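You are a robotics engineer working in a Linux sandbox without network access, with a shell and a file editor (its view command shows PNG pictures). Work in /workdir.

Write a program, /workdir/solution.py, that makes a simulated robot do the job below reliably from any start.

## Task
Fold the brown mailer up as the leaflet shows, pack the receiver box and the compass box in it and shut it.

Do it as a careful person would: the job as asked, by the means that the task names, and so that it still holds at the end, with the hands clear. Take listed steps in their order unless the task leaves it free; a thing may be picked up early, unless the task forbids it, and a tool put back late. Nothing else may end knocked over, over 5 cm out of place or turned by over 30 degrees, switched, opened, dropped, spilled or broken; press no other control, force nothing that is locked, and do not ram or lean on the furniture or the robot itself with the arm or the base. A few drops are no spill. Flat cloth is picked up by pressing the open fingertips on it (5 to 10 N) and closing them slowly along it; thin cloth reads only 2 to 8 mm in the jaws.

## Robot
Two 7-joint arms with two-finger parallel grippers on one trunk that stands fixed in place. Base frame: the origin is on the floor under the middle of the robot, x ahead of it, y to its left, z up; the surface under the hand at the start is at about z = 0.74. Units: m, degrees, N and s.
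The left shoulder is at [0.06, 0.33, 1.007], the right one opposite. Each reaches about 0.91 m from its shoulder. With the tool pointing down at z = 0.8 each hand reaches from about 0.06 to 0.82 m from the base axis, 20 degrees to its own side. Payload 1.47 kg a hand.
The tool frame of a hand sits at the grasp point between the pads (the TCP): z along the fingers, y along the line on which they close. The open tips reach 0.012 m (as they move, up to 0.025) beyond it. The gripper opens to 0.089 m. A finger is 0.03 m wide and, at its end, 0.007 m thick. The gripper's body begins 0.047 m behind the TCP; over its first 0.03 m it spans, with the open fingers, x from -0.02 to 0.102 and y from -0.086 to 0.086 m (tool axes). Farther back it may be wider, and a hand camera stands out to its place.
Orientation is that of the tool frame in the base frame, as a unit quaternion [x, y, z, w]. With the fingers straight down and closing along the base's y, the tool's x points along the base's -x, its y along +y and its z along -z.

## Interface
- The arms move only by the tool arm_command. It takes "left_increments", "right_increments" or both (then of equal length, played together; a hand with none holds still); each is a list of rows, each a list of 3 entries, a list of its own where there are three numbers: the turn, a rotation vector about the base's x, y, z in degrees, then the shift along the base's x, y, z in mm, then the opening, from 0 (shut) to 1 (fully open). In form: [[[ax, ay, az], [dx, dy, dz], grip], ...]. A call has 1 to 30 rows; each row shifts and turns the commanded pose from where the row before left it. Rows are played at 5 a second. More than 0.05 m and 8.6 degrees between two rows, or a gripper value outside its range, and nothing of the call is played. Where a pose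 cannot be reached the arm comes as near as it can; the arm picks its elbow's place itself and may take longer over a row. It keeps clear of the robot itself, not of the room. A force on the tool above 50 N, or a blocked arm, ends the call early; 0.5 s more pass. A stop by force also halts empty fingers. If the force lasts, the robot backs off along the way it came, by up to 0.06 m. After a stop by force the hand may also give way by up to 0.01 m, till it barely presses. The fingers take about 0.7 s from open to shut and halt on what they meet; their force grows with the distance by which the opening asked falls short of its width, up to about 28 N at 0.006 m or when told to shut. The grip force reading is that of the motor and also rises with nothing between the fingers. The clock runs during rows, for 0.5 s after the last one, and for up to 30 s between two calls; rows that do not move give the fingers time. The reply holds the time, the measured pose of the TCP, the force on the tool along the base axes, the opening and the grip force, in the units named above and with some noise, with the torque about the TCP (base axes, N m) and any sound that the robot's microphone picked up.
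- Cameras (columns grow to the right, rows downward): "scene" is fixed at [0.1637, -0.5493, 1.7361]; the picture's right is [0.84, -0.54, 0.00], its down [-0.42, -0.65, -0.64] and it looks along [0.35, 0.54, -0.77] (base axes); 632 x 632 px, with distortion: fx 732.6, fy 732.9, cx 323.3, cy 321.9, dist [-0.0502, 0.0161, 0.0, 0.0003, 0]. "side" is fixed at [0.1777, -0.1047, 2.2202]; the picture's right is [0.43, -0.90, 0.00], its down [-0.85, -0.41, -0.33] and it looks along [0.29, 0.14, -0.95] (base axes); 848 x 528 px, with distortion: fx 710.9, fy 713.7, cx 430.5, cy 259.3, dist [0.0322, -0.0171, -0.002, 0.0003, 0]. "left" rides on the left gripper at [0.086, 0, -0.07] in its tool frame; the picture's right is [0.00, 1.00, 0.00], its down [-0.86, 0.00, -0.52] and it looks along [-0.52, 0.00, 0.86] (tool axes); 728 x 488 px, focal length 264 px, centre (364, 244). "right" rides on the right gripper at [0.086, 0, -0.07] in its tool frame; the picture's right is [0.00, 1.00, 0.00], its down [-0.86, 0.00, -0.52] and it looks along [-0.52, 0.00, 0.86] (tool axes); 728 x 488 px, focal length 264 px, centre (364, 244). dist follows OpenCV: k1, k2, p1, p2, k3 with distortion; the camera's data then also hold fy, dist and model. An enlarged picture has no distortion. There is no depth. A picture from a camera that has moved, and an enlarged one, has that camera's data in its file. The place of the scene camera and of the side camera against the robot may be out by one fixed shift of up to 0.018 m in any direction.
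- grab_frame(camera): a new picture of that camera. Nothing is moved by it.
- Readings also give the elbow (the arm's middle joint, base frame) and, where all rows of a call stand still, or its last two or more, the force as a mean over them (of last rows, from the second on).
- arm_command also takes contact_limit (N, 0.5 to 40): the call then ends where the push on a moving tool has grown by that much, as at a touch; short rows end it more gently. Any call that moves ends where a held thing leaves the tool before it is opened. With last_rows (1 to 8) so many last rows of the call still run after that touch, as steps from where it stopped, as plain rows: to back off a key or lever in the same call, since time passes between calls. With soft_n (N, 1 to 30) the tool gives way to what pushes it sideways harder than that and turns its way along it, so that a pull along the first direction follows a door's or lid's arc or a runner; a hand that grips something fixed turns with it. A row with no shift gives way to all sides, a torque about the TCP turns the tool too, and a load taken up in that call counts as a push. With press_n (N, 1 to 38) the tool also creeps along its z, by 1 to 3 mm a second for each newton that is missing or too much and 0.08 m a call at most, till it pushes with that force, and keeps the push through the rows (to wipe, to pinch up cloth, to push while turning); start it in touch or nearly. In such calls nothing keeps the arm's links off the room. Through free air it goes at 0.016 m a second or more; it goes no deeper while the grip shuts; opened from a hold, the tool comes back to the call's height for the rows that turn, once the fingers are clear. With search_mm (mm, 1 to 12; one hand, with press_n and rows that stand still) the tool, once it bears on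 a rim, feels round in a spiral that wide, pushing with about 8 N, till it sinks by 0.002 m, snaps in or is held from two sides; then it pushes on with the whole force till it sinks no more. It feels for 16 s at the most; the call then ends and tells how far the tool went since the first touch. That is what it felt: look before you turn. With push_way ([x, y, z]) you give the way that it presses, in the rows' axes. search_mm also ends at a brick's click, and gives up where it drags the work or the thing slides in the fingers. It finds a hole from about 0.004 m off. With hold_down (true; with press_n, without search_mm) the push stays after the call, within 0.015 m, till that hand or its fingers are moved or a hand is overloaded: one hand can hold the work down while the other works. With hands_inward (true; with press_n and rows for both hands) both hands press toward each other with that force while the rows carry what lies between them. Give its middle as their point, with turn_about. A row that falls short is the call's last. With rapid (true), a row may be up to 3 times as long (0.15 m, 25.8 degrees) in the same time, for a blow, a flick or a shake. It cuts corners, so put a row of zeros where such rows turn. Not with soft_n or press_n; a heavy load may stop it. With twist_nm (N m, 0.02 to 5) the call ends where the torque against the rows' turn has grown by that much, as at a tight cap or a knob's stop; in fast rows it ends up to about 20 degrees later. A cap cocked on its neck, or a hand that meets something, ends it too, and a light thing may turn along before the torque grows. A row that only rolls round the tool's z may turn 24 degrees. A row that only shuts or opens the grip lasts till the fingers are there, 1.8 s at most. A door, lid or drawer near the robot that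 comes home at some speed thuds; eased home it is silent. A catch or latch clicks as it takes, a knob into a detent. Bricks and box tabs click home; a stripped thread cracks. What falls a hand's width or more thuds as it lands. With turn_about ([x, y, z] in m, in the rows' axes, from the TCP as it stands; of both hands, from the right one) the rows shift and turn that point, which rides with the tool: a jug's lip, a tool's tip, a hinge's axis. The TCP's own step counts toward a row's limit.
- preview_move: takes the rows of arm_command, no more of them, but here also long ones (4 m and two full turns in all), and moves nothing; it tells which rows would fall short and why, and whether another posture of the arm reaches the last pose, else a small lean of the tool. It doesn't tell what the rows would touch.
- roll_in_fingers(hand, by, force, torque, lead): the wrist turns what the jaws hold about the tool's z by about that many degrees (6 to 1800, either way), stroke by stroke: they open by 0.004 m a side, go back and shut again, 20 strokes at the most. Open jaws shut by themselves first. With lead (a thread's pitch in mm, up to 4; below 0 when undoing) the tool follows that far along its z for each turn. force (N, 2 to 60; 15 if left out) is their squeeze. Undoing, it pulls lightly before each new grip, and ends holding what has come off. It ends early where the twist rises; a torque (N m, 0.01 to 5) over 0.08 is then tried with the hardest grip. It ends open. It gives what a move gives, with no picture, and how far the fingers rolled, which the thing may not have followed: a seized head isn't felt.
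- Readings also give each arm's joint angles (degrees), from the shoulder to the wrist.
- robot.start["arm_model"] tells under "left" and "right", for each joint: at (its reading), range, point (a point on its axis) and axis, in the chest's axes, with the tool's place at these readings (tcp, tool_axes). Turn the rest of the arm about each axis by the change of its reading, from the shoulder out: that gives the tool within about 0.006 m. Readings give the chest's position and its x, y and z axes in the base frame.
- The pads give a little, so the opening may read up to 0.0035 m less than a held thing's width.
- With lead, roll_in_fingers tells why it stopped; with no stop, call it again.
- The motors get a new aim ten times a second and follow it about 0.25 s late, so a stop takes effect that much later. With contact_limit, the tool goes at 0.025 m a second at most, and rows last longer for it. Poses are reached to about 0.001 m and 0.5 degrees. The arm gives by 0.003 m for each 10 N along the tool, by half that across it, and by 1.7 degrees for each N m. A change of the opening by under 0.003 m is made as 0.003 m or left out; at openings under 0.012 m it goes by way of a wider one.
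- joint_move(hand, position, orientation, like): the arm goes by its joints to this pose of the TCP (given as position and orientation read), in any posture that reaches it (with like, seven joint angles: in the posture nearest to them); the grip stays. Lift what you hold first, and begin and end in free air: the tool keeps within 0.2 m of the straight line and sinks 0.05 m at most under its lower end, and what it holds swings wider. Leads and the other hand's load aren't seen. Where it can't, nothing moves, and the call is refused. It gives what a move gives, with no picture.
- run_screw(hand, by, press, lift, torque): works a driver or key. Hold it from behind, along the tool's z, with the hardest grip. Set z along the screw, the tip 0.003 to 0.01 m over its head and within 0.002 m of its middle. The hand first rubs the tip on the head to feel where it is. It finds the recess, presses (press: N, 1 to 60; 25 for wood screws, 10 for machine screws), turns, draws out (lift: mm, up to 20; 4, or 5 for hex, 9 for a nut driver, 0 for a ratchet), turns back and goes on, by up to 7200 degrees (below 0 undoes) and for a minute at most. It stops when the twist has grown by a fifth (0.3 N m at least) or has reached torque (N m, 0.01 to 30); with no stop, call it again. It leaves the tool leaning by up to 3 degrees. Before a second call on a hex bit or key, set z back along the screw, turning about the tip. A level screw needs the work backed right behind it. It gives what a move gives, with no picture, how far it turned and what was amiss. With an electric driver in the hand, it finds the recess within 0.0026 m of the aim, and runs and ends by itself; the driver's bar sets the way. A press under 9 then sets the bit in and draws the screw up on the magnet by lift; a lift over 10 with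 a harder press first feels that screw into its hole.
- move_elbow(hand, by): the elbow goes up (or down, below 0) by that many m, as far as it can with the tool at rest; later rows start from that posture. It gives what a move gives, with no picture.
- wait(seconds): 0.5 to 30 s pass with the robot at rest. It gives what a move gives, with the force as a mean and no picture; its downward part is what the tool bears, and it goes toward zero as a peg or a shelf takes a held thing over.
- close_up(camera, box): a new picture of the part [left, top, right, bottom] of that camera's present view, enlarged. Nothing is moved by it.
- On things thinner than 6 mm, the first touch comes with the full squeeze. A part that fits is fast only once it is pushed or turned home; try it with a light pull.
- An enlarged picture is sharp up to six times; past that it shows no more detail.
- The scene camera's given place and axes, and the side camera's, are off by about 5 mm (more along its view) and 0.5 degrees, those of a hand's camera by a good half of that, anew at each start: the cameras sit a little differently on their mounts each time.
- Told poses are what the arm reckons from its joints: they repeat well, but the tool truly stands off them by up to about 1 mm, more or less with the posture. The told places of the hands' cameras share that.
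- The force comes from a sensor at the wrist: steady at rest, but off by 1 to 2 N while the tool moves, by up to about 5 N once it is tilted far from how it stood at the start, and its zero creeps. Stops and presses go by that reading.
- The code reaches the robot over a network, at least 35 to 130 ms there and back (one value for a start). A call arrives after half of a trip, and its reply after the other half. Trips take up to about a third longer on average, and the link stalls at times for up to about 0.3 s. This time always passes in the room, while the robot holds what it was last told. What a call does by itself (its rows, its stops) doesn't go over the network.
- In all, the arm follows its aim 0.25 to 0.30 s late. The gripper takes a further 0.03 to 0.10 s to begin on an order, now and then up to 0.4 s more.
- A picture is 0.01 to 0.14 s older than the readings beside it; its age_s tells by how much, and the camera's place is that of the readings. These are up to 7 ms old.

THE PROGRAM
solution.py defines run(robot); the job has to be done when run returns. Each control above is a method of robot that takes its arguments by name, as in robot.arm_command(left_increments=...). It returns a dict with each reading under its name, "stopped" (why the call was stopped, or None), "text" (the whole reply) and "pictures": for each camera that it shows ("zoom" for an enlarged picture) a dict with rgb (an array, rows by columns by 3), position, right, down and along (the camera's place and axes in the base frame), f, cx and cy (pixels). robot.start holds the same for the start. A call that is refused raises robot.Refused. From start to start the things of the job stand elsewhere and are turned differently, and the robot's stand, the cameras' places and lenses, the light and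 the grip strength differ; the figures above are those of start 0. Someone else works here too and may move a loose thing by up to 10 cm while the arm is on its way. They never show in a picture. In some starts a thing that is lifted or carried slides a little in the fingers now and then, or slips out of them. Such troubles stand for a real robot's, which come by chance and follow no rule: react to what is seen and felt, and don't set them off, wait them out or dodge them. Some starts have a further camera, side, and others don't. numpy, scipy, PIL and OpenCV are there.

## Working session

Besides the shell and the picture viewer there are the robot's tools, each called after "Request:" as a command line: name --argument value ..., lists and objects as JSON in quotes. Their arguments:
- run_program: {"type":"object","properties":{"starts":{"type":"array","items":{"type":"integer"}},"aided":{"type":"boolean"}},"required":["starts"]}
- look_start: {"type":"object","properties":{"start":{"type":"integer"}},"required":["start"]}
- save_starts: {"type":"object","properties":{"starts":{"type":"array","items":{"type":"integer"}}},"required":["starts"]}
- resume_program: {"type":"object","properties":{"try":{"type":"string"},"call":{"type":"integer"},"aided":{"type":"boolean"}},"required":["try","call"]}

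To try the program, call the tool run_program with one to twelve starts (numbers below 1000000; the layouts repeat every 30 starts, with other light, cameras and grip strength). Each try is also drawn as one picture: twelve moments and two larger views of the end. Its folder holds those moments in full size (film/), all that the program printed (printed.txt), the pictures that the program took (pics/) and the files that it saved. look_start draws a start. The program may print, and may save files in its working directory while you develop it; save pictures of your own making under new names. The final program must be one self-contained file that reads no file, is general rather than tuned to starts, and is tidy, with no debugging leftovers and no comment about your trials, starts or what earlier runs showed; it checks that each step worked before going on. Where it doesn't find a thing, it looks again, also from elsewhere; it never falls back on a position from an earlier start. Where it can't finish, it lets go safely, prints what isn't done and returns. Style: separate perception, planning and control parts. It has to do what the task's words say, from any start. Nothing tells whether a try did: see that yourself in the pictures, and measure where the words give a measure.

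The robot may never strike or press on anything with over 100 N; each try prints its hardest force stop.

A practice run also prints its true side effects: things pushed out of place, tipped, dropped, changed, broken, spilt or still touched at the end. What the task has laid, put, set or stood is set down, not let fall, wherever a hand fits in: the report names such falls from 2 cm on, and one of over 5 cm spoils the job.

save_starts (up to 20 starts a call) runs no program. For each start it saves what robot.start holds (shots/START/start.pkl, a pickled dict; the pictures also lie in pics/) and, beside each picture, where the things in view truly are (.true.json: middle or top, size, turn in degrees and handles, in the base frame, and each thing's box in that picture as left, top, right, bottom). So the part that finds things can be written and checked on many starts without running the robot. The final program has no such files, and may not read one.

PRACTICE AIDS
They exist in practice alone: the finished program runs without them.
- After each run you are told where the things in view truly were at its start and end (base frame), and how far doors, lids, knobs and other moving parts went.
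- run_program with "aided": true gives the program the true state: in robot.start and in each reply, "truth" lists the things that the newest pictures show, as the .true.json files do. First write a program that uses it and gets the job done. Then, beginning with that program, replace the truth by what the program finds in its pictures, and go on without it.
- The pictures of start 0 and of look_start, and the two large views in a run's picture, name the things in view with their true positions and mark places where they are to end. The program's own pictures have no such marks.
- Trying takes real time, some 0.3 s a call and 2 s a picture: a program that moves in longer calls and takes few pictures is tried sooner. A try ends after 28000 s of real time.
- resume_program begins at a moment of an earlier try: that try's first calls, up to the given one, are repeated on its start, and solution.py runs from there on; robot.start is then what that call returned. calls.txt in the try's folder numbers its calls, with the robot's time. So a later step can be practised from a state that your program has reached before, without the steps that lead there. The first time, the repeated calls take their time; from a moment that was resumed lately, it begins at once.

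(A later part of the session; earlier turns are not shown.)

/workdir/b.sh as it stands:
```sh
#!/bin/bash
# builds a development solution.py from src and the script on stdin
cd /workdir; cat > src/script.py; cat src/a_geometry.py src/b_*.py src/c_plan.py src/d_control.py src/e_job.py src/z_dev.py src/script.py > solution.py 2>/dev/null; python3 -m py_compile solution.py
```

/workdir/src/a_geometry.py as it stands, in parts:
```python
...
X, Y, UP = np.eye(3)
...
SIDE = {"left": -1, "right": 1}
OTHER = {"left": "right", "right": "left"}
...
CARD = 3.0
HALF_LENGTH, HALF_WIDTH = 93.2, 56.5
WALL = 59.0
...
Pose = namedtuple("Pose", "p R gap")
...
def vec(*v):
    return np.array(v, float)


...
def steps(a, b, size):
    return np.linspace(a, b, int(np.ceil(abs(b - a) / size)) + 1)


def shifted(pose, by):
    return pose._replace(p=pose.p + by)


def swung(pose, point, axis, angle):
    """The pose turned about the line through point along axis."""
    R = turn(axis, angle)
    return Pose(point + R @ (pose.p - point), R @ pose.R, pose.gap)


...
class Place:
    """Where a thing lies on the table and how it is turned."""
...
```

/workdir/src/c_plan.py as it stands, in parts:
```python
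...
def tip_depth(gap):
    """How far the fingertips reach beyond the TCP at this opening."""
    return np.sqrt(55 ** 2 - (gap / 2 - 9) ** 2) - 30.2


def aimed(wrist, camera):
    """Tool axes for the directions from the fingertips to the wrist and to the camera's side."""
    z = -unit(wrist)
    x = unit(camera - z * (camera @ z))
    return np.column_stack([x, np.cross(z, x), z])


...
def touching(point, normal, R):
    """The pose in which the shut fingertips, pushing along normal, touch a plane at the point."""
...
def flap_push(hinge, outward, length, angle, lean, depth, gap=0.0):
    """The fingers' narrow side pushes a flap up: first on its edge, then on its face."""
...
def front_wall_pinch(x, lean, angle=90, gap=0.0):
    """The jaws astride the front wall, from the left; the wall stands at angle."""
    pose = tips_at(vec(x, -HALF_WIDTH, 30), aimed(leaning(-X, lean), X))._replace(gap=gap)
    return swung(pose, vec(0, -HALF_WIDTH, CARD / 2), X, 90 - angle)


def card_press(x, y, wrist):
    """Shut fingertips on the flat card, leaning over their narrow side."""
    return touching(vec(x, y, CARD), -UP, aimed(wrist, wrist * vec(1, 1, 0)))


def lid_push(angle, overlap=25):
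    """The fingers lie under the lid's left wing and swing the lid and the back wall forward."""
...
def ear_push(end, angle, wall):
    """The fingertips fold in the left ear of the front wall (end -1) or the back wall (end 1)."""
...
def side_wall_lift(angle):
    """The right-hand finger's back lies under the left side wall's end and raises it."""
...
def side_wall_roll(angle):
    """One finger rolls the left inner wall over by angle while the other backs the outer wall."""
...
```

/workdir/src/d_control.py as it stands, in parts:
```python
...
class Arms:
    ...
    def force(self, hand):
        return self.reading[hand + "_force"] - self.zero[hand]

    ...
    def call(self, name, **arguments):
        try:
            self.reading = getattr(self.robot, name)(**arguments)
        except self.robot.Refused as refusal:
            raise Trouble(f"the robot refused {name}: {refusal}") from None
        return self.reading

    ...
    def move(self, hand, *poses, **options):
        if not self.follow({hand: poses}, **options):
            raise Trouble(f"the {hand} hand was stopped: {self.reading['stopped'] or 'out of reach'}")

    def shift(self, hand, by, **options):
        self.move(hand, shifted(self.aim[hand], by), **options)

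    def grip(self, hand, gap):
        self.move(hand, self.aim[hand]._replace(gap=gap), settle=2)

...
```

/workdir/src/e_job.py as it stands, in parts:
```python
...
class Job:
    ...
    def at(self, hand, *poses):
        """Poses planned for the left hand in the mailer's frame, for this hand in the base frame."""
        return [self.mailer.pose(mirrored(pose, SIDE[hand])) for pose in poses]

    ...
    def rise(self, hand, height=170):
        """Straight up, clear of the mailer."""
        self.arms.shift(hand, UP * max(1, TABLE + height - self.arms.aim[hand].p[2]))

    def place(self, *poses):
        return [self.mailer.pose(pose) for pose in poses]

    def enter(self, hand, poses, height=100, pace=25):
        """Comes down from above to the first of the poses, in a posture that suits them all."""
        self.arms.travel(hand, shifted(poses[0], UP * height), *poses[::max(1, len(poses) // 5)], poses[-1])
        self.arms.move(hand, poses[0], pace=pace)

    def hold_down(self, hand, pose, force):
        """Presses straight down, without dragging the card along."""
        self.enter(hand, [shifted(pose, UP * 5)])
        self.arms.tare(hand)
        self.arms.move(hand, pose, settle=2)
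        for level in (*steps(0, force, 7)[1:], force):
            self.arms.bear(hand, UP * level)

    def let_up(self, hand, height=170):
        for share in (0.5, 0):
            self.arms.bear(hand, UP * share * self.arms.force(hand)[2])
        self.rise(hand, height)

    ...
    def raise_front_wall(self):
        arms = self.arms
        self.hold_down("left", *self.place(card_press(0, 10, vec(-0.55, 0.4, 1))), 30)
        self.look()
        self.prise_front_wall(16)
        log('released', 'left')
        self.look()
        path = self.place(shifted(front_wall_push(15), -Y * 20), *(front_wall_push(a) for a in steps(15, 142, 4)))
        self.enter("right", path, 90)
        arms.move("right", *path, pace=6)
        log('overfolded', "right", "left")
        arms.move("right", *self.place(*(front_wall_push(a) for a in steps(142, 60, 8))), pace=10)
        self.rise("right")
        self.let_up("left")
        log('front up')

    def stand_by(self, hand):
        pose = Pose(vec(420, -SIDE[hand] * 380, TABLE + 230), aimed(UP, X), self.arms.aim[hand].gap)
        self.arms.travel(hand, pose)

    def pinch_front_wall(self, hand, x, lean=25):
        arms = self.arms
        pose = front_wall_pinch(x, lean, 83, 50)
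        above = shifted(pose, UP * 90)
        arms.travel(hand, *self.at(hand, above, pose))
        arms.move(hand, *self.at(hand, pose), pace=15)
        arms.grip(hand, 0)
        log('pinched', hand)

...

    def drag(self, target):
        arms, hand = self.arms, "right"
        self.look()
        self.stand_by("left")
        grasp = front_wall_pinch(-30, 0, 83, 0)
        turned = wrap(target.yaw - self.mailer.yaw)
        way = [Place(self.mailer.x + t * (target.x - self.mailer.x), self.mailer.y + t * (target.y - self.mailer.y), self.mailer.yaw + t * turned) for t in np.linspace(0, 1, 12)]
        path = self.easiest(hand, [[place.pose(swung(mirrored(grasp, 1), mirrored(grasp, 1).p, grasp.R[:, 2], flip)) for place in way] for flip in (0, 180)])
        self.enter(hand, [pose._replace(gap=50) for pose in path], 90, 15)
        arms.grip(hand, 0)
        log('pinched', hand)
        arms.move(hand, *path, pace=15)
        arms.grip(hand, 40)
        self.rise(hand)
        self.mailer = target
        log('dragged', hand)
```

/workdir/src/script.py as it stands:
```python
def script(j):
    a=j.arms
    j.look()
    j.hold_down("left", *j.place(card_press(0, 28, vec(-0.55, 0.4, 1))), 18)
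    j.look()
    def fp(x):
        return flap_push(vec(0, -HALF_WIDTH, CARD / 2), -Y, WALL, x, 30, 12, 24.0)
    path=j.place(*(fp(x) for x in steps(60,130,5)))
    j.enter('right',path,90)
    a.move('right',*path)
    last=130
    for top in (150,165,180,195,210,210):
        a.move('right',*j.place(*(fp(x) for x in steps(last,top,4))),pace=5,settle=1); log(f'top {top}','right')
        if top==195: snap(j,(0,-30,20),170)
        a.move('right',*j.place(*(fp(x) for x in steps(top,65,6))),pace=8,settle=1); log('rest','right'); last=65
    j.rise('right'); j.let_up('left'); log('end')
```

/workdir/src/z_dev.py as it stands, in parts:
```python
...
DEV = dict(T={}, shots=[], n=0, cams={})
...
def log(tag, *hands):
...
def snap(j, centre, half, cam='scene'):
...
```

Request:
resume_program --try "runs/030_start26" --call 41 --aided true

```text
start 26: the program ran to its end; ended at 108 s after 14 calls; force stops 1, the hardest at 50 N; side effects: dx mailer is still touched; dx mailer front is still touched; picture: runs/031_start26/film.png
truly, at the start (base frame, m): brown mailer middle [0.522, 0.103, 0.741], turned -87.0 degrees; receiver box middle [0.565, 0.381, 0.748], turned -115.0 degrees; brown mailer inside top [0.526, 0.103, 0.743], turned -87.0 degrees; compass box middle [0.6, -0.261, 0.748], turned -117.0 degrees; brown mailer right inner wall middle [0.531, -0.085, 0.741], turned to 0.0 degrees (shut 90.0, open 0.0); brown mailer right front ear middle [0.443, -0.016, 0.741], turned to -0.0 degrees (shut 90.0, open 0.0); brown mailer right wall top middle [0.53, -0.053, 0.741], turned to 0.0 degrees (shut 90.0, open 0.0); brown mailer right outer wall middle [0.528, -0.02, 0.741], turned to -0.0 degrees (shut 90.0, open 0.0); brown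 mailer right back ear middle [0.612, -0.008, 0.741], turned to 0.0 degrees (shut 90.0, open 0.0); brown mailer front wall middle [0.437, 0.099, 0.741], turned to 0.0 degrees (shut 90.0, open 0.0); brown mailer left front ear middle [0.433, 0.214, 0.741], turned to -0.0 degrees (shut 90.0, open 0.0); brown mailer left wall top middle [0.515, 0.259, 0.741], turned to 0.0 degrees (shut 90.0, open 0.0); brown mailer left inner wall middle [0.514, 0.291, 0.741], turned to 0.0 degrees (shut 90.0, open 0.0); brown mailer left outer wall middle [0.517, 0.226, 0.741], turned to -0.0 degrees (shut 90.0, open 0.0); brown mailer back wall middle [0.609, 0.107, 0.741], turned to -0.0 degrees (shut 90.0, open 0.0); brown mailer right lid wing middle [0.698, 0.007, 0.741], turned to 0.0 degrees (shut 90.0, open 0.0)
truly, at the end (base frame, m): brown mailer middle [0.53, 0.105, 0.741], turned -87.0 degrees; receiver box middle [0.565, 0.381, 0.748], turned -115.0 degrees; brown mailer inside top [0.534, 0.105, 0.743], turned -87.0 degrees; compass box middle [0.6, -0.261, 0.748], turned -117.0 degrees; brown mailer front wall middle [0.495, 0.104, 0.762], turned to 135.5 degrees (shut 90.0, open 0.0); brown mailer back wall middle [0.617, 0.109, 0.742], turned to 0.0 degrees (shut 90.0, open 0.0); brown mailer left front ear middle [0.488, 0.218, 0.762], turned to -3.5 degrees (shut 90.0, open 0.0); brown mailer right front ear middle [0.498, -0.011, 0.762], turned to -3.5 degrees (shut 90.0, open 0.0); brown mailer left outer wall middle [0.525, 0.228, 0.742], turned to 0.3 degrees (shut 90.0, open 0.0); brown mailer right outer wall middle [0.536, -0.018, 0.742], turned to 0.4 degrees (shut 90.0, open 0.0); brown mailer left back ear middle [0.61, 0.224, 0.742], turned to 0.3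 degrees (shut 90.0, open 0.0); brown mailer right back ear middle [0.62, -0.006, 0.742], turned to 0.2 degrees (shut 90.0, open 0.0); brown mailer lid middle [0.701, 0.113, 0.742], turned to -0.0 degrees (shut 90.0, open 0.0); brown mailer left wall top middle [0.523, 0.261, 0.742], turned to -0.0 degrees (shut 90.0, open 0.0); brown mailer right wall top middle [0.537, -0.05, 0.742], turned to -0.0 degrees (shut 90.0, open 0.0); brown mailer left lid wing middle [0.697, 0.217, 0.742], turned to 0.0 degrees (shut 90.0, open 0.0)
truly, parts that move: brown mailer right inner wall turns from 90 (shut) to 0 (open) degrees: 0 at the start, 0 to 0 on the way, 0 at the end; brown mailer right front ear turns from 90 (shut) to 0 (open) degrees: -0 at the start, -14.9 to -0 on the way, -3.5 at the end; brown mailer right wall top turns from 90 (shut) to 0 (open) degrees: 0 at the start, 0 to 0 on the way, -0 at the end; brown mailer right outer wall turns from 90 (shut) to 0 (open) degrees: -0 at the start, -0 to 0.4 on the way, 0.4 at the end; brown mailer right back ear turns from 90 (shut) to 0 (open) degrees: 0 at the start, 0 to 0.2 on the way, 0.2 at the end; brown mailer front wall turns from 90 (shut) to 0 (open) degrees: 0 at the start, 0 to 142.3 on the way, 135.5 at the end; brown mailer left front ear turns from 90 (shut) to 0 (open) degrees: -0 at the start, -14.9 to -0 on the way, -3.5 at the end; brown mailer left wall top turns from 90 (shut) to 0 (open) degrees: 0 at the start, 0 to 0 on the way, -0 at the end
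[12 t99] top 150 |r e[-2.  -1.8  4.6] F[ 1.3 -7.   7.1] g24.4 | FW=142 LFE=-15 RFE=-15 | off [-0.8  3.   1. ] -1 tilt 0
[13 t103] rest |r e[-0.  -0.   0.5] F[-0.4  0.   1.1] g24.1 | FW=78 LFE=-3 RFE=-3 | off [-0.8  3.   1. ] -1 tilt 0
   STOPPED stopped in row 24 (left hand): the force on the tool passed its limit at 50 N (the readings are from after the stop); the commanded pose is now the measured one
TROUBLE the right hand was stopped: stopped in row 24 (left hand): the force on the tool passed its limit at 50 N (the readings are from after the stop); the commanded pose is now the measured one
[14 t108] end |l e[-0.1  4.1  9.3] F[-1.  -0.   2.2] g0.0 |r e[0. 0. 0.] F[ 0.1 -1.2  3.8] g24.1 | FW=136 LFE=-4 RFE=-4 | off [-1.5  9.1  1. ] 0 tilt 0
```

```bash
cd /workdir; python3 - <<'EOF'
s=open('src/c_plan.py').read()
s=s.replace('''def card_press(x, y, wrist):
    """Shut fingertips on the flat card, leaning over their narrow side."""
    return touching(vec(x, y, CARD), -UP, aimed(wrist, wrist * vec(1, 1, 0)))
''','''def card_press(x, y, wrist, gap=0.0):
    """The fingertips on the flat card, leaning over their narrow side."""
    pose = touching(vec(x, y, CARD), -UP, aimed(wrist, wrist * vec(1, 1, 0)))
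    return Pose(pose.p + pose.R[:, 2] * (tip_depth(0) - tip_depth(gap)), pose.R, gap)
''')
open('src/c_plan.py','w').write(s)
s=open('src/e_job.py').read()
s=s.replace("steps(15, 142, 4)","steps(15, 148, 4)").replace("steps(142, 60, 8)","steps(148, 60, 8)")
a=s.index('    def pinch_front_wall'); b=s.index('    def drag')
s=s[:a]+'''    def pinch_front_wall(self, hand, angle=83):
        arms = self.arms
        self.enter(hand, self.at(hand, front_wall_pinch(-45, 25, 80, 50)), 90, 15)
        arms.move(hand, *self.at(hand, front_wall_pinch(-45, 25, angle, 50)))
        arms.grip(hand, 0)
        log('pinched', hand)

    def let_go(self, hand, height=130):
        self.arms.grip(hand, 40)
        self.rise(hand, height)

    def tilt(self, hand, angle):
        """Rolls the pinched mailer so that its side away from this hand comes up."""
        pose = self.arms.aim[hand]
        pivot, = self.at(hand, Pose(vec(-215, 0, 0), np.eye(3), 0))
        axis = self.mailer.R @ Y * SIDE[hand]
        self.arms.move(hand, swung(pose, pivot.p, axis, angle), pace=5)

    def raise_back_wall(self):
        arms, holder, pusher = self.arms, "right", "left"
        self.look()
        self.stand_by(pusher)
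        self.pinch_front_wall(holder)
        self.look()
        path = self.at(pusher, lid_push(10, -25), *(lid_push(a) for a in steps(10, 160, 5)))
        self.enter(pusher, path, 90)
        self.tilt(holder, 8)
        arms.move(pusher, path[1], pace=8)
        self.tilt(holder, -8)
        self.let_go(holder)
        self.hold_down(holder, *self.at(holder, card_press(-15, 0, vec(-0.7, -0.2, 1))), 20)
        self.look()
        for a0, a1 in ((10, 100), (100, 45)):
            arms.move(pusher, *self.at(pusher, *(lid_push(a) for a in steps(a0, a1, 5))), pace=12)
            log(f'lid {a1}', pusher)
        self.let_up(holder, 130)
        self.hold_down(holder, *self.at(holder, card_press(-145, 0, vec(-0.7, 0, 1), 80)), 22)
        self.look()
        for a0, a1 in ((45, 120), (120, 140), (140, 150), (150, 156), (156, 60)):
            arms.move(pusher, *self.at(pusher, *(lid_push(a) for a in steps(a0, a1, 5))), pace=12)
            log(f'lid {a1}', pusher, holder)
        arms.shift(pusher, self.mailer.R @ vec(-70, 0, 30))
        self.let_up(holder)
        log('back up')

    def fold_ear(self, hand, end, angle, wall):
        arms = self.arms
        start = shifted(ear_push(end, 0, wall), end * Y * 12)
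        path = self.at(hand, shifted(start, -X * 45), start, *(ear_push(end, a, wall) for a in steps(0, angle, 6)))
        self.enter(hand, path, 60)
        arms.move(hand, *path, pace=7, settle=1)
        log(f'ear {end}', hand, OTHER[hand])
        back = [ear_push(end, a, wall) for a in steps(angle, 70, 10)]
        arms.move(hand, *self.at(hand, *back, shifted(back[-1], vec(-50, 0, 20))), pace=10)
        log('rest')

    def side_wall(self, hand):
        arms, holder = self.arms, OTHER[hand]
        path = self.at(hand, shifted(side_wall_lift(10), -X * 45), *(side_wall_lift(a) for a in steps(10, 90, 4)))
        self.enter(hand, path, 60)
        self.tilt(holder, 6)
        arms.move(hand, path[1], pace=8)
        log('under', hand, holder)
        self.tilt(holder, -6)
        log('down', hand, holder)
        for a0, a1 in ((10, 30), (30, 60), (60, 88)):
            arms.move(hand, *self.at(hand, *(side_wall_lift(a) for a in steps(a0, a1, 4))), pace=8)
            log(f'lift {a1}', hand, holder)
        snap(self, (-60, 0, 40), 150, hand)

    def roll(self, hand):
        arms, holder = self.arms, OTHER[hand]
        for a0, a1 in ((0, 45), (45, 90), (90, 120), (120, 150), (150, 180)):
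            arms.move(hand, *self.at(hand, *(side_wall_roll(a) for a in steps(a0, a1, 5))), pace=5, settle=1)
            log(f'roll {a1}', hand, holder)
            if a1 in (90, 150): snap(self, (-60, 0, 40), 150, hand)
        arms.grip(hand, 0)
        log('squeezed', hand, holder)
        arms.grip(hand, 40)
        log('opened', hand, holder)
        self.rise(hand)

'''+s[b:]
open('src/e_job.py','w').write(s)
EOF
./b.sh <<'EOF'
def script(j):
    j.look()
    j.raise_front_wall()
    j.drag(Place(510,20,-90))
    j.raise_back_wall()
    j.look()
    j.pinch_front_wall('right')
    j.look()
    j.fold_ear('left',1,165,80)
    j.fold_ear('left',-1,165,83)
    snap(j,(-60,0,40),150,'left'); snap(j,(-60,0,40),150,'right')
    j.arms.move('right',*j.at('right',front_wall_pinch(-45,25,89,0)))
    j.side_wall('left')
    j.roll('left')
    snap(j,(-60,0,40),150,'left'); snap(j,(-60,0,40),150,'right')
EOF
```

```text
(no output)
```

Request:
run_program --starts '[26]' --aided true

```text
start 26: the program ran to its end; ended at 185 s after 95 calls; force stops 0; side effects: none; picture: runs/032_start26/film.png
truly, at the start (base frame, m): brown mailer middle [0.522, 0.103, 0.741], turned -87.0 degrees; receiver box middle [0.565, 0.381, 0.748], turned -115.0 degrees; brown mailer inside top [0.526, 0.103, 0.743], turned -87.0 degrees; compass box middle [0.6, -0.261, 0.748], turned -117.0 degrees; brown mailer right inner wall middle [0.531, -0.085, 0.741], turned to 0.0 degrees (shut 90.0, open 0.0); brown mailer right front ear middle [0.443, -0.016, 0.741], turned to -0.0 degrees (shut 90.0, open 0.0); brown mailer right wall top middle [0.53, -0.053, 0.741], turned to 0.0 degrees (shut 90.0, open 0.0); brown mailer right outer wall middle [0.528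, -0.02, 0.741], turned to -0.0 degrees (shut 90.0, open 0.0); brown mailer right back ear middle [0.612, -0.008, 0.741], turned to 0.0 degrees (shut 90.0, open 0.0); brown mailer front wall middle [0.437, 0.099, 0.741], turned to 0.0 degrees (shut 90.0, open 0.0); brown mailer left front ear middle [0.433, 0.214, 0.741], turned to -0.0 degrees (shut 90.0, open 0.0); brown mailer left wall top middle [0.515, 0.259, 0.741], turned to 0.0 degrees (shut 90.0, open 0.0); brown mailer left inner wall middle [0.514, 0.291, 0.741], turned to 0.0 degrees (shut 90.0, open 0.0); brown mailer left outer wall middle [0.517, 0.226, 0.741], turned to -0.0 degrees (shut 90.0, open 0.0); brown mailer back wall middle [0.609, 0.107, 0.741], turned to -0.0 degrees (shut 90.0, open 0.0); brown mailer right lid wing middle [0.698, 0.007, 0.741], turned to 0.0 degrees (shut 90.0, open 0.0)
truly, at the end (base frame, m): brown mailer middle [0.505, 0.017, 0.742], turned -90.0 degrees; receiver box middle [0.565, 0.381, 0.748], turned -115.0 degrees; brown mailer inside top [0.509, 0.017, 0.743], turned -90.0 degrees; compass box middle [0.6, -0.261, 0.748], turned -117.0 degrees; brown mailer right outer wall middle [0.505, -0.106, 0.742], turned to -0.0 degrees (shut 90.0, open 0.0); brown mailer right wall top middle [0.505, -0.139, 0.742], turned to 0.9 degrees (shut 90.0, open 0.0); brown mailer right front ear middle [0.439, -0.098, 0.768], turned to -3.2 degrees (shut 90.0, open 0.0); brown mailer right inner wall middle [0.505, -0.171, 0.742], turned to 0.5 degrees (shut 90.0, open 0.0); brown mailer right back ear middle [0.576, -0.097, 0.766], turned to -14.5 degrees (shut 90.0, open 0.0); brown mailer right lid wing middle [0.596, -0.086, 0.851], turned to 1.2 degrees (shut 90.0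, open 0.0); brown mailer left lid wing middle [0.587, 0.119, 0.854], turned to 24.9 degrees (shut 90.0, open 0.0); brown mailer left back ear middle [0.57, 0.132, 0.768], turned to -1.2 degrees (shut 90.0, open 0.0); brown mailer front wall middle [0.439, 0.017, 0.769], turned to 72.5 degrees (shut 90.0, open 0.0); brown mailer back wall middle [0.57, 0.017, 0.77], turned to 71.7 degrees (shut 90.0, open 0.0); brown mailer lid middle [0.596, 0.017, 0.85], turned to 1.2 degrees (shut 90.0, open 0.0); brown mailer left inner wall middle [0.504, 0.205, 0.742], turned to -0.0 degrees (shut 90.0, open 0.0)
truly, parts that move: brown mailer right inner wall turns from 90 (shut) to 0 (open) degrees: 0 at the start, 0 to 0.5 on the way, 0.5 at the end; brown mailer right front ear turns from 90 (shut) to 0 (open) degrees: -0 at the start, -13.3 to -0 on the way, -3.2 at the end; brown mailer right wall top turns from 90 (shut) to 0 (open) degrees: 0 at the start, 0 to 0.9 on the way, 0.9 at the end; brown mailer right outer wall turns from 90 (shut) to 0 (open) degrees: -0 at the start, -0.1 to 3.1 on the way, -0 at the end; brown mailer right back ear turns from 90 (shut) to 0 (open) degrees: 0 at the start, -32.6 to 0.2 on the way, -14.5 at the end; brown mailer front wall turns from 90 (shut) to 0 (open) degrees: 0 at the start, 0 to 141.9 on the way, 72.5 at the end; brown mailer left front ear turns from 90 (shut) to 0 (open) degrees: -0 at the start, -13.3 to -0 on the way, -3.2 at the end; brown mailer left wall top turns from 90 (shut) to 0 (open) degrees: 0 at the start, -0.1 to 0 on the way, -0 at the end
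[28 t50] prised sq 10.6 |r e[-1.1 -9.2  1.5] F[  6.5 -17.3  10.6] g0.0 |l e[ 1.3 14.4 20.7] F[ 0.4  8.1 28.4] g0.0 | FW=44 | off [0.1 1.  1. ] -1 tilt 0
[31 t56] released |l e[ 1.2 10.9 18.3] F[-1.2  3.4 28.4] g0.0 | FW=18 | off [0.1 1.  1. ] -1 tilt 0
[36 t70] overfolded |r e[-1.7 -5.4  2.5] F[  3.6 -10.6   7.7] g24.9 |l e[ 1.  11.1 18.3] F[-1.3  3.8 27.9] g0.0 | FW=142 LFE=-13 RFE=-13 | off [0. 0. 1.] 0 tilt 0
[41 t80] front up | FW=73 LFE=-3 RFE=-3 | off [-1.1 -3.   2. ] 0 tilt 0
[46 t91] pinched |r e[-0.2  0.   0.3] F[-0.5 -0.1  1.6] g2.9 | FW=83 LFE=-3 RFE=-3 | off [0. 0. 1.] 0 tilt 0
[49 t97] dragged |r e[-0.7  0.  -0.1] F[0.  0.3 0.4] g40.0 | FW=73 LFE=-3 RFE=-3 | off [0. 0. 2.] 0 tilt 0
[55 t106] pinched |r e[ 0.2  0.2 -0.1] F[ 0.2 -0.6  0.8] g2.9 | FW=82 LFE=-3 RFE=-3 | off [1. 1. 2.] 0 tilt 0
[72 t139] lid 100 |l e[-0.  -0.1 -0.4] F[-0.   1.6 -0.4] g0.0 | BW=90 FW=73 LFE=-3 LLW=18 lid=7 RFE=-3 | off [0. 0. 1.] 0 tilt 0
[73 t143] lid 45 |l e[-0.9 -0.2 -0.9] F[-1.4 -0.5 -1. ] g0.0 | BW=39 FW=73 LFE=-3 LLW=11 RFE=-3 | off [0. 0. 1.] 0 tilt 0
[87 t168] lid 120 |l e[-1.1 -0.3 -0.4] F[-1.1  1.6 -0.4] g0.0 |r e[-1.3  3.  10.9] F[-0.4 -2.8 21.1] g82.9 | BW=39 FW=73 LFE=-3 LLW=25 RBE=-20 RFE=-3 ROW=3 | off [ 0. -1.  7.] 1 tilt 3
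[88 t170] lid 140 |l e[-1.   0.1  0.1] F[-0.8  2.3 -0.4] g0.0 |r e[-1.4  2.9 11.1] F[ 0.7 -4.1 22.4] g82.1 | BW=39? FW=73? LFE=-3 LLW=41 RBE=-27 RFE=-3 | off [-0.9 -3.   1. ] 2 tilt 0
[89 t172] lid 150 |l e[-0.5 -0.3  0.1] F[-0.6  1.8  0.4] g0.0 |r e[-1.6  2.6 10.9] F[ 0.2 -3.9 20.9] g82.9 | BW=39? FW=73? LFE=-3 LLW=45 RBE=-32 RFE=-3 | off [-0.9 -3.   1. ] 2 tilt 0
[90 t173] lid 156 |l e[-0.2 -0.1 -0.2] F[-0.7  0.8  1.4] g0.0 |r e[-1.6  2.6 10.8] F[ 0.1 -3.6 20.8] g82.9 | BW=39? FW=73? LBE=-2 LFE=-3 LLW=53 RBE=-33 RFE=-3 | off [-0.9 -3.   1. ] 2 tilt 0
[91 t178] lid 60 |l e[-0.3 -0.7 -0.8] F[ 0.2 -0.3 -0.3] g0.0 |r e[-1.4  2.7 11.1] F[ 0.1 -3.1 21.9] g82.4 | BW=72 FW=72 LFE=-3 LLW=25 RBE=-15 RFE=-3 | off [-0.9 -3.   1. ] 2 tilt 0
   STOPPED stopped in row 3 (right hand): the held thing left the tool; the commanded pose is now the measured one
TROUBLE the right hand was stopped: stopped in row 3 (right hand): the held thing left the tool; the commanded pose is now the measured one
[95 t184] end |l e[ 0.2 -0.4 -1.1] F[ 0.2  0.1 -0.2] g0.0 |r e[0. 0. 0.] F[0.2 0.2 0.1] g80.0 | BW=72 FW=72 LFE=-3? LLW=25 RBE=-14 RFE=-3 | off [ 0.1 -4.   2. ] 1 tilt 0
```

```bash
cd /workdir; ./b.sh <<'EOF'
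def script(j):
    j.look()
    j.rise('right')
    j.pinch_front_wall('right')
    j.look()
    j.fold_ear('left',1,165,76)
    j.fold_ear('left',-1,165,83)
    snap(j,(-60,0,40),150,'left'); snap(j,(-60,0,40),150,'right')
    j.arms.move('right',*j.at('right',front_wall_pinch(-45,25,89,0)))
    j.side_wall('left')
    j.roll('left')
    snap(j,(-60,0,40),150,'left'); snap(j,(-60,0,40),150,'right')
EOF
```

```text
(no output)
```

Request:
resume_program --try "runs/032_start26" --call 95 --aided true

```text
start 26: the program ran to its end; ended at 272 s after 41 calls; force stops 0; side effects: dx mailer front is still touched; picture: runs/033_start26/film.png
truly, at the start (base frame, m): brown mailer middle [0.522, 0.103, 0.741], turned -87.0 degrees; receiver box middle [0.565, 0.381, 0.748], turned -115.0 degrees; brown mailer inside top [0.526, 0.103, 0.743], turned -87.0 degrees; compass box middle [0.6, -0.261, 0.748], turned -117.0 degrees; brown mailer right inner wall middle [0.531, -0.085, 0.741], turned to 0.0 degrees (shut 90.0, open 0.0); brown mailer right front ear middle [0.443, -0.016, 0.741], turned to -0.0 degrees (shut 90.0, open 0.0); brown mailer right wall top middle [0.53, -0.053, 0.741], turned to 0.0 degrees (shut 90.0, open 0.0); brown mailer right outer wall middle [0.528, -0.02, 0.741], turned to -0.0 degrees (shut 90.0, open 0.0); brown mailer right back ear middle [0.612, -0.008, 0.741], turned to 0.0 degrees (shut 90.0, open 0.0); brown mailer front wall middle [0.437, 0.099, 0.741], turned to 0.0 degrees (shut 90.0, open 0.0); brown mailer left front ear middle [0.433, 0.214, 0.741], turned to -0.0 degrees (shut 90.0, open 0.0); brown mailer left wall top middle [0.515, 0.259, 0.741], turned to 0.0 degrees (shut 90.0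, open 0.0); brown mailer left inner wall middle [0.514, 0.291, 0.741], turned to 0.0 degrees (shut 90.0, open 0.0); brown mailer left outer wall middle [0.517, 0.226, 0.741], turned to -0.0 degrees (shut 90.0, open 0.0); brown mailer back wall middle [0.609, 0.107, 0.741], turned to -0.0 degrees (shut 90.0, open 0.0); brown mailer right lid wing middle [0.698, 0.007, 0.741], turned to 0.0 degrees (shut 90.0, open 0.0)
truly, at the end (base frame, m): brown mailer middle [0.507, 0.015, 0.742], turned -90.0 degrees; receiver box middle [0.472, 0.268, 0.748], turned -74.0 degrees; brown mailer inside top [0.511, 0.015, 0.743], turned -90.0 degrees; compass box middle [0.6, -0.261, 0.748], turned -117.0 degrees; brown mailer front wall middle [0.45, 0.015, 0.771], turned to 88.9 degrees (shut 90.0, open 0.0); brown mailer right front ear middle [0.448, -0.099, 0.77], turned to -3.2 degrees (shut 90.0, open 0.0); brown mailer right outer wall middle [0.507, -0.108, 0.742], turned to 0.7 degrees (shut 90.0, open 0.0); brown mailer left inner wall middle [0.507, 0.124, 0.812], turned to 61.4 degrees (shut 90.0, open 0.0); brown mailer right wall top middle [0.507, -0.141, 0.742], turned to 1.2 degrees (shut 90.0, open 0.0); brown mailer left wall top middle [0.507, 0.146, 0.791], turned to 28.8 degrees (shut 90.0, open 0.0); brown mailer left lid wing middle [0.603, 0.117, 0.85], turned to 24.7 degrees (shut 90.0, open 0.0); brown mailer back wall middle [0.576, 0.015, 0.768], turned to 65.5 degrees (shut 90.0, open 0.0); brown mailer left front ear middle [0.475, 0.107, 0.77], turned to 86.5 degrees (shut 90.0, open 0.0); brown mailer right back ear middle [0.579, -0.099, 0.765], turned to -10.3 degrees (shut 90.0, open 0.0); brown mailer left outer wall middle [0.507, 0.127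, 0.765], turned to 51.2 degrees (shut 90.0, open 0.0); brown mailer left back ear middle [0.553, 0.108, 0.777], turned to 83.0 degrees (shut 90.0, open 0.0)
truly, parts that move: brown mailer right inner wall turns from 90 (shut) to 0 (open) degrees: 0 at the start, 0 to 1 on the way, 1 at the end; brown mailer right front ear turns from 90 (shut) to 0 (open) degrees: -0 at the start, -13.3 to -0 on the way, -3.2 at the end; brown mailer right wall top turns from 90 (shut) to 0 (open) degrees: 0 at the start, 0 to 1.2 on the way, 1.2 at the end; brown mailer right outer wall turns from 90 (shut) to 0 (open) degrees: -0 at the start, -0.1 to 3.1 on the way, 0.7 at the end; brown mailer right back ear turns from 90 (shut) to 0 (open) degrees: 0 at the start, -32.6 to 0.2 on the way, -10.3 at the end; brown mailer front wall turns from 90 (shut) to 0 (open) degrees: 0 at the start, 0 to 141.9 on the way, 88.9 at the end; brown mailer left front ear turns from 90 (shut) to 0 (open) degrees: -0 at the start, -13.3 to 165.2 on the way, 86.5 at the end; brown mailer left wall top turns from 90 (shut) to 0 (open) degrees: 0 at the start, -0.1 to 56.2 on the way, 28.8 at the end
t 0
[16 t235] rest | BW=66 FW=83 LBE=83 LFE=86 LLW=25 RBE=-12 RFE=-3 | off [0. 0. 2.] 0 tilt 0
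[24 t244] under |l e[-2.2  2.5  3.5] F[-2.5  0.7  7.6] g15.9 |r e[-0.2  0.5  0.5] F[ 0.2 -1.1  0. ] g2.9 | BW=66 FW=84 LBE=83 LFE=86 LLW=25? RBE=-9 RFE=-3 ROW=3 | off [ 1. -0. 20.] 0 tilt 7
[25 t246] down |l e[-1.8  2.3  3.4] F[-1.9  0.8  7.1] g15.9 |r e[0.2 0.4 0.3] F[ 2.5 -1.2  4. ] g2.9 | BW=66 FW=89 LBE=83 LFE=86 LIW=6 LLW=25? LOW=12 LWT=7 RBE=-10 RFE=-3 | off [1. 1. 2.] 0 tilt 0
[26 t248] lift 30 |l e[0.4 0.2 0.1] F[-0.9  0.5 -0.1] g13.6 |r e[0.2 0.4 0.5] F[ 1.2 -1.   0.4] g2.9 | BW=66 FW=89 LBE=83 LFE=86 LIW=9 LLW=25? LOW=23 LWT=10 RBE=-10 RFE=-3 | off [1. 1. 2.] 0 tilt 0
[27 t251] lift 60 |l e[ 0.4  0.3 -0.2] F[-0.3 -0.1 -0.7] g13.6 |r e[0.1 0.4 0.6] F[ 1.  -0.8  1. ] g2.9 | BW=66 FW=89 LBE=83 LFE=86 LIW=7 LLW=25 LOW=56 LWT=8 RBE=-10 RFE=-3 | off [1. 1. 2.] 0 tilt 0
[28 t253] lift 88 |l e[0.3 0.1 0.4] F[-0.5  0.1  0. ] g13.6 |r e[0.  0.3 0.4] F[ 0.9 -0.3  0.4] g2.9 | BW=66 FW=89 LBE=86 LFE=89 LIW=6 LLW=25 LOW=84 LWT=7 RBE=-10 RFE=-3 | off [1. 1. 2.] 0 tilt 0
[30 t256] roll 45 |l e[1.2 0.3 0.9] F[-0.2  0.4  3. ] g36.5 |r e[0.2 0.1 0.3] F[ 0.6 -0.  -1.4] g2.9 | BW=66 FW=89 LBE=94 LFE=90 LIW=13 LLW=25 LOW=90 LWT=33 RBE=-10 RFE=-3 | off [1. 1. 2.] 0 tilt 0
[31 t259] roll 90 |l e[0.7 0.6 2.5] F[-0.6  0.4  3.7] g53.1 |r e[0.4 0.3 0.3] F[ 1.2  0.3 -1.7] g2.9 | BW=66 FW=89 LBE=100 LFE=90 LIW=35 LLW=25 LOW=90 LWT=56 RBE=-10 RFE=-3 | off [1. 1. 2.] 0 tilt 0
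[33 t261] roll 120 |l e[1.2 0.6 4. ] F[-2.4 -2.9  9.8] g42.3 |r e[0.2 0.4 0.2] F[ 1.3 -0.2  0.2] g2.9 | BW=65 FW=89 LBE=94 LFE=90 LIW=86 LLW=25 LOW=90 LWT=36 RBE=-10 RFE=-3 | off [1. 1. 1.] 0 tilt 0
[34 t263] roll 150 |l e[ 4.6  1.2 11.4] F[ 1.9 -8.5 25.1] g41.2 |r e[-0.1  0.3  0.2] F[-0.2  1.4 -1.1] g2.9 | BW=65 FW=89 LBE=89 LFE=89 LIW=104 LLW=25 LOW=89 LWT=27 RBE=-10 RFE=-3 | off [1. 1. 1.] 0 tilt 0
[36 t266] roll 180 |l e[12.8  1.6 18.4] F[ 11.3 -12.   37.9] g40.3 |r e[-0.7  0.3  0.2] F[-2.4  1.9 -2.1] g3.2 | BW=65 FW=88 LBE=89 LFE=89 LIW=107 LLW=25 LOW=89 LWT=25 RBE=-10 RFE=-3 | off [1. 1. 1.] -1 tilt 0
[37 t267] squeezed |l e[12.8  1.8 18.3] F[ 11.2 -11.9  38. ] g40.9 |r e[-0.8  0.3  0.2] F[-3.1  2.3 -2. ] g3.2 | BW=65 FW=88 LBE=89 LFE=89 LIW=107 LLW=25 LOW=89 LWT=24 RBE=-10 RFE=-3 | off [1. 1. 1.] -1 tilt 0
[38 t270] opened |l e[10.5  2.4 24.4] F[ 1.8 -0.   1.4] g40.3 |r e[-0.6  0.8  0.3] F[-0.7 -0.8 -0.2] g2.9 | BW=66 FW=89 LBE=88 LFE=89 LIW=92 LLW=25 LOW=88 LWT=30 RBE=-10 RFE=-3 | off [0. 1. 2.] 0 tilt 0
```

```bash
cd /workdir; head -6 runs/033*/printed.txt | cut -c1-220
```

```text
[6 t196] pinched |r e[-0.1  1.   0.5] F[ 0.4 -0.5 -0.7] g2.9 | BW=69 FW=83 LFE=-3 LLW=25 RBE=-14 RFE=-3 | off [1. 1. 2.] 0 tilt 0
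[10 t211] ear 1 |l e[-0.3 -0.4 -0.3] F[ 0.1 -0.2  0.5] g0.0 |r e[0.1 1.  0.6] F[0.4 0.2 0.1] g2.9 | BW=66 FW=83 LBE=159 LFE=-3 LLW=25 RBE=-14? RFE=-3 | off [0. 0. 2.] 0 tilt 0
[11 t215] rest | BW=66 FW=83 LBE=83 LFE=-3 LLW=25 RBE=-12 RFE=-3 | off [0. 0. 2.] 0 tilt 0
[15 t231] ear -1 |l e[-0.1 -0.3  0.3] F[ 0.2  0.9 -0.2] g0.0 |r e[-0.1  0.6  0.5] F[ 0.1 -1.5  1. ] g2.9 | BW=66 FW=83 LBE=83 LFE=165 LLW=25 RBE=-12 RFE=-3 | off [0. 0. 2.] 0 tilt 0
[16 t235] rest | BW=66 FW=83 LBE=83 LFE=86 LLW=25 RBE=-12 RFE=-3 | off [0. 0. 2.] 0 tilt 0
[24 t244] under |l e[-2.2  2.5  3.5] F[-2.5  0.7  7.6] g15.9 |r e[-0.2  0.5  0.5] F[ 0.2 -1.1  0. ] g2.9 | BW=66 FW=84 LBE=83 LFE=86 LLW=25? RBE=-9 RFE=-3 ROW=3 | off [ 1. -0. 20.] 0 tilt 7
```

View /workdir/runs/033_start26/sheet.png

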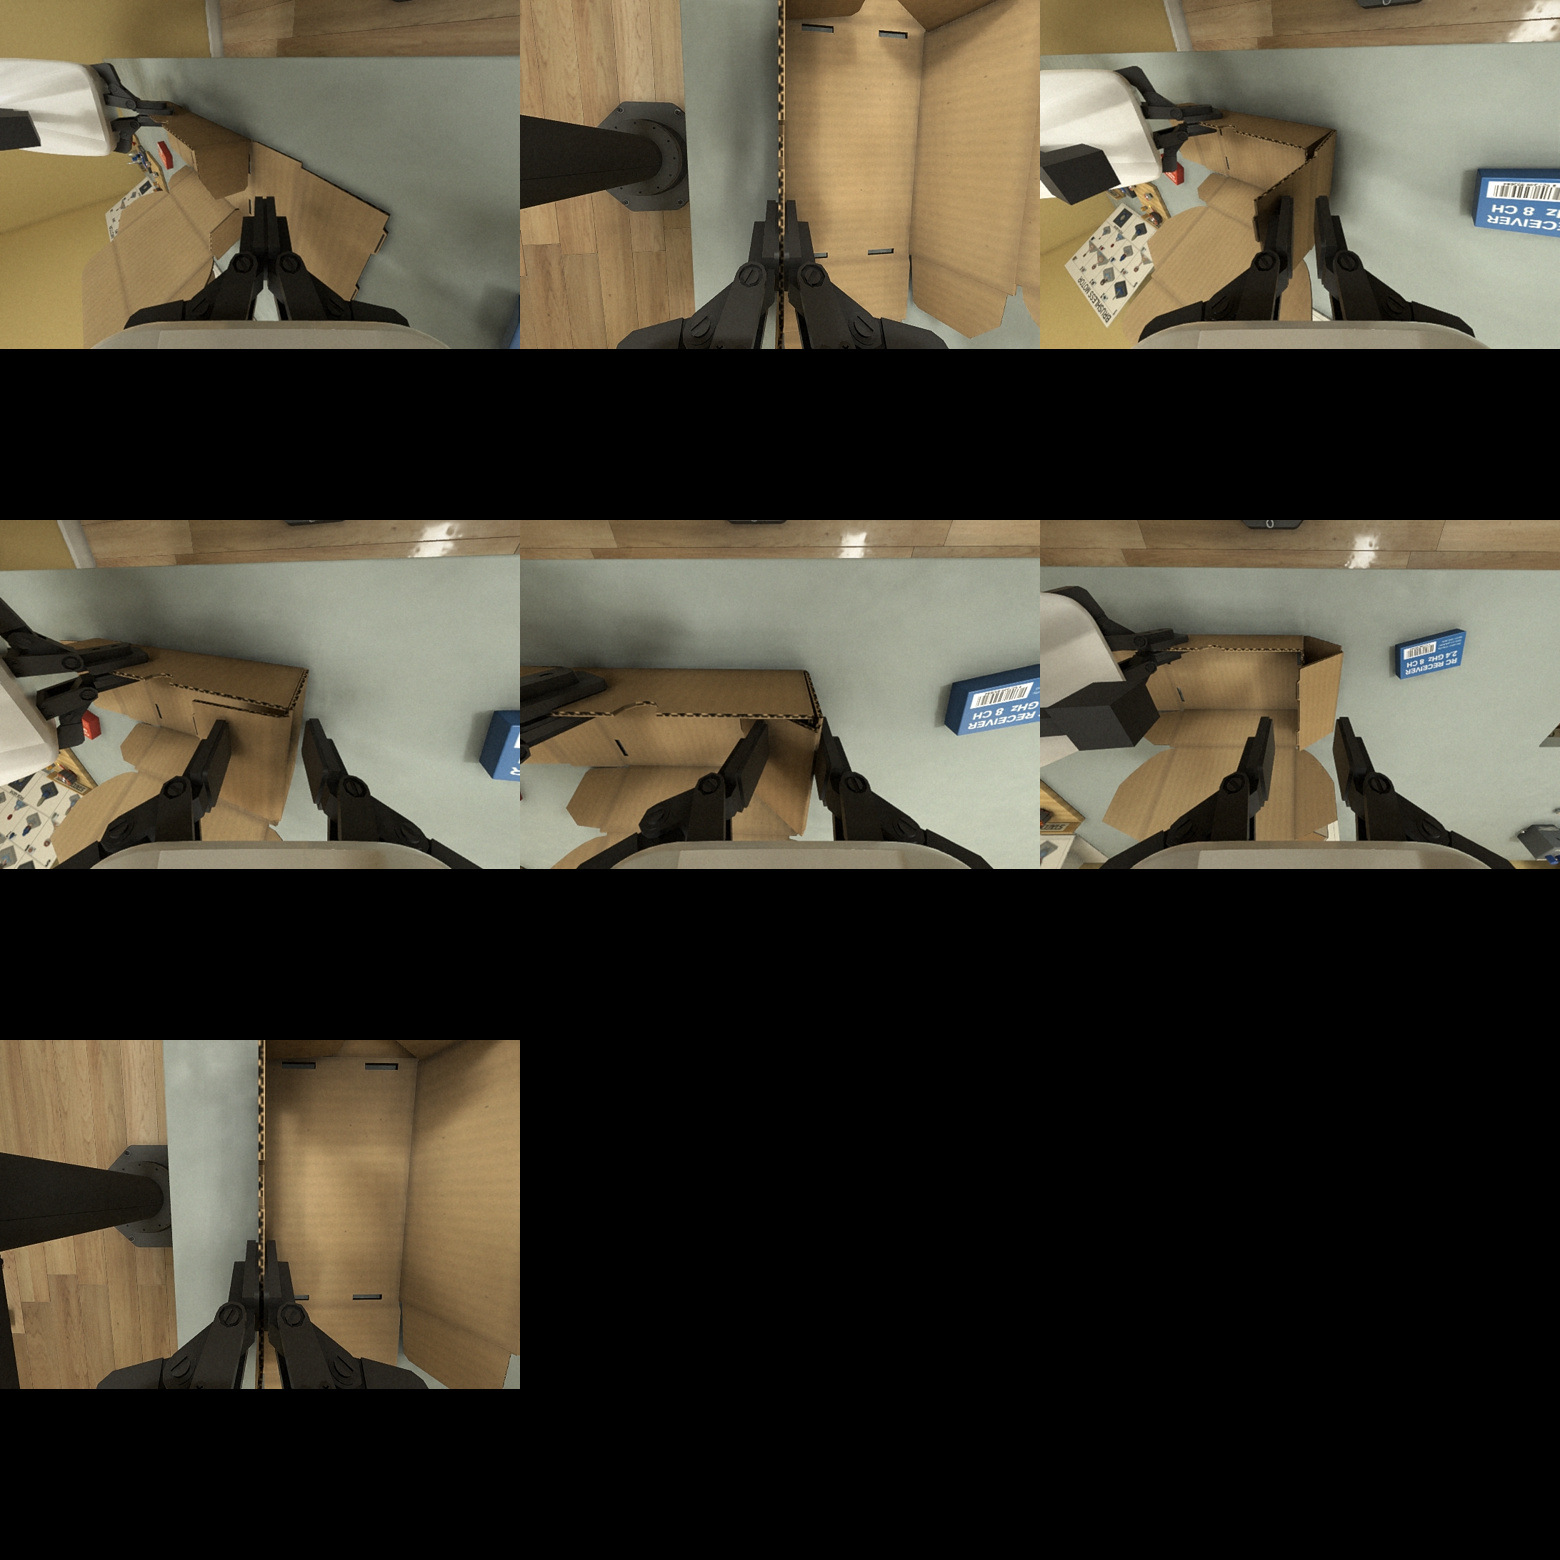

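```bash
cd /workdir; ./b.sh <<'EOF'
def script(j):
    a=j.arms
    j.look()
    j.hold_down("left", *j.place(card_press(0, 22, vec(-0.55, 0.4, 1))), 26)
    j.look()
    def fp(x):
        return flap_push(vec(0, -HALF_WIDTH, CARD / 2), -Y, WALL, x, 30, 12, 24.0)
    path=j.place(*(fp(x) for x in steps(60,130,5)))
    j.enter('right',path,90)
    def fw(): return DEV['T']['front wall']['now']
    def cyc(top,wait=0,tag=''):
        a.move('right',*j.place(*(fp(x) for x in steps(60,top,6))),pace=8,settle=1); m=fw(); f=np.linalg.norm(a.force('right'))
        if wait: a.call('wait',seconds=wait)
        a.move('right',*j.place(*(fp(x) for x in steps(top,60,8))),pace=10,settle=1); print(tag,top,wait,m,round(f,1),'rest',fw())
    for i in range(3): cyc(144)
    cyc(144,30); cyc(144,30)
    for i in range(4): cyc(144)
    a.call('wait',seconds=30); a.shift('right',UP*.1); print('after wait',fw())
    j.rise('right'); j.let_up('left'); log('end')
EOF
```

```text
(no output)
```

Request:
resume_program --try "runs/032_start26" --call 41 --aided true

```text
start 26: the program ran to its end; ended at 260 s after 37 calls; force stops 0; side effects: none; picture: runs/034_start26/film.png
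truly, at the start (base frame, m): brown mailer middle [0.522, 0.103, 0.741], turned -87.0 degrees; receiver box middle [0.565, 0.381, 0.748], turned -115.0 degrees; brown mailer inside top [0.526, 0.103, 0.743], turned -87.0 degrees; compass box middle [0.6, -0.261, 0.748], turned -117.0 degrees; brown mailer right inner wall middle [0.531, -0.085, 0.741], turned to 0.0 degrees (shut 90.0, open 0.0); brown mailer right front ear middle [0.443, -0.016, 0.741], turned to -0.0 degrees (shut 90.0, open 0.0); brown mailer right wall top middle [0.53, -0.053, 0.741], turned to 0.0 degrees (shut 90.0, open 0.0); brown mailer right outer wall middle [0.528, -0.02, 0.741], turned to -0.0 degrees (shut 90.0, open 0.0); brown mailer right back ear middle [0.612, -0.008, 0.741], turned to 0.0 degrees (shut 90.0, open 0.0); brown mailer front wall middle [0.437, 0.099, 0.741], turned to 0.0 degrees (shut 90.0, open 0.0); brown mailer left front ear middle [0.433, 0.214, 0.741], turned to -0.0 degrees (shut 90.0, open 0.0); brown mailer left wall top middle [0.515, 0.259, 0.741], turned to 0.0 degrees (shut 90.0, open 0.0); brown mailer left inner wall middle [0.514, 0.291, 0.741], turned to 0.0 degrees (shut 90.0, open 0.0); brown mailer left outer wall middle [0.517, 0.226, 0.741], turned to -0.0 degrees (shut 90.0, open 0.0); brown mailer back wall middle [0.609, 0.107, 0.741], turned to -0.0 degrees (shut 90.0, open 0.0); brown mailer right lid wing middle [0.698, 0.007, 0.741], turned to 0.0 degrees (shut 90.0, open 0.0)
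truly, at the end (base frame, m): brown mailer middle [0.521, 0.105, 0.742], turned -88.0 degrees; receiver box middle [0.565, 0.381, 0.748], turned -115.0 degrees; brown mailer inside top [0.525, 0.105, 0.743], turned -88.0 degrees; compass box middle [0.6, -0.261, 0.748], turned -117.0 degrees; brown mailer front wall middle [0.461, 0.103, 0.771], turned to 83.8 degrees (shut 90.0, open 0.0); brown mailer back wall middle [0.607, 0.108, 0.741], turned to 0.0 degrees (shut 90.0, open 0.0); brown mailer left front ear middle [0.456, 0.218, 0.769], turned to -3.6 degrees (shut 90.0, open 0.0); brown mailer right front ear middle [0.464, -0.012, 0.769], turned to -3.6 degrees (shut 90.0, open 0.0); brown mailer left outer wall middle [0.516, 0.228, 0.742], turned to 0.0 degrees (shut 90.0, open 0.0); brown mailer right outer wall middle [0.525, -0.018, 0.742], turned to 0.0 degrees (shut 90.0, open 0.0); brown mailer left back ear middle [0.601, 0.223, 0.742], turned to 0.0 degrees (shut 90.0, open 0.0); brown mailer right back ear middle [0.61, -0.007, 0.742], turned to 0.0 degrees (shut 90.0, open 0.0); brown mailer lid middle [0.691, 0.111, 0.742], turned to 0.0 degrees (shut 90.0, open 0.0); brown mailer left wall top middle [0.515, 0.261, 0.742], turned to -0.0 degrees (shut 90.0, open 0.0); brown mailer right wall top middle [0.526, -0.051, 0.742], turned to -0.0 degrees (shut 90.0, open 0.0); brown mailer left lid wing middle [0.688, 0.215, 0.742], turned to -0.0 degrees (shut 90.0, open 0.0)
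truly, parts that move: brown mailer right inner wall turns from 90 (shut) to 0 (open) degrees: 0 at the start, 0 to 0 on the way, 0 at the end; brown mailer right front ear turns from 90 (shut) to 0 (open) degrees: -0 at the start, -14.6 to -0 on the way, -3.6 at the end; brown mailer right wall top turns from 90 (shut) to 0 (open) degrees: 0 at the start, 0 to 0 on the way, -0 at the end; brown mailer right outer wall turns from 90 (shut) to 0 (open) degrees: -0 at the start, -0 to -0 on the way, 0 at the end; brown mailer right back ear turns from 90 (shut) to 0 (open) degrees: 0 at the start, 0 to 0 on the way, 0 at the end; brown mailer front wall turns from 90 (shut) to 0 (open) degrees: 0 at the start, 0 to 141.9 on the way, 83.8 at the end; brown mailer left front ear turns from 90 (shut) to 0 (open) degrees: -0 at the start, -14.6 to -0 on the way, -3.6 at the end; brown mailer left wall top turns from 90 (shut) to 0 (open) degrees: 0 at the start, 0 to 0 on the way, -0 at the end
 144 0 140.3 9.4 rest 76.7
 144 0 140.5 9.3 rest 78.8
 144 0 140.3 8.9 rest 80.2
 144 30 140.9 9.9 rest 83.9
 144 30 140.9 9.6 rest 83.9
 144 0 140.2 9.1 rest 83.9
 144 0 140.7 9.8 rest 83.9
 144 0 140.2 9.6 rest 83.9
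 144 0 140.8 9.8 rest 83.9
after wait 83.9
[37 t260] end | FW=84 LFE=-4 RFE=-4 | off [-1.  0.  2.] 0 tilt 0
```

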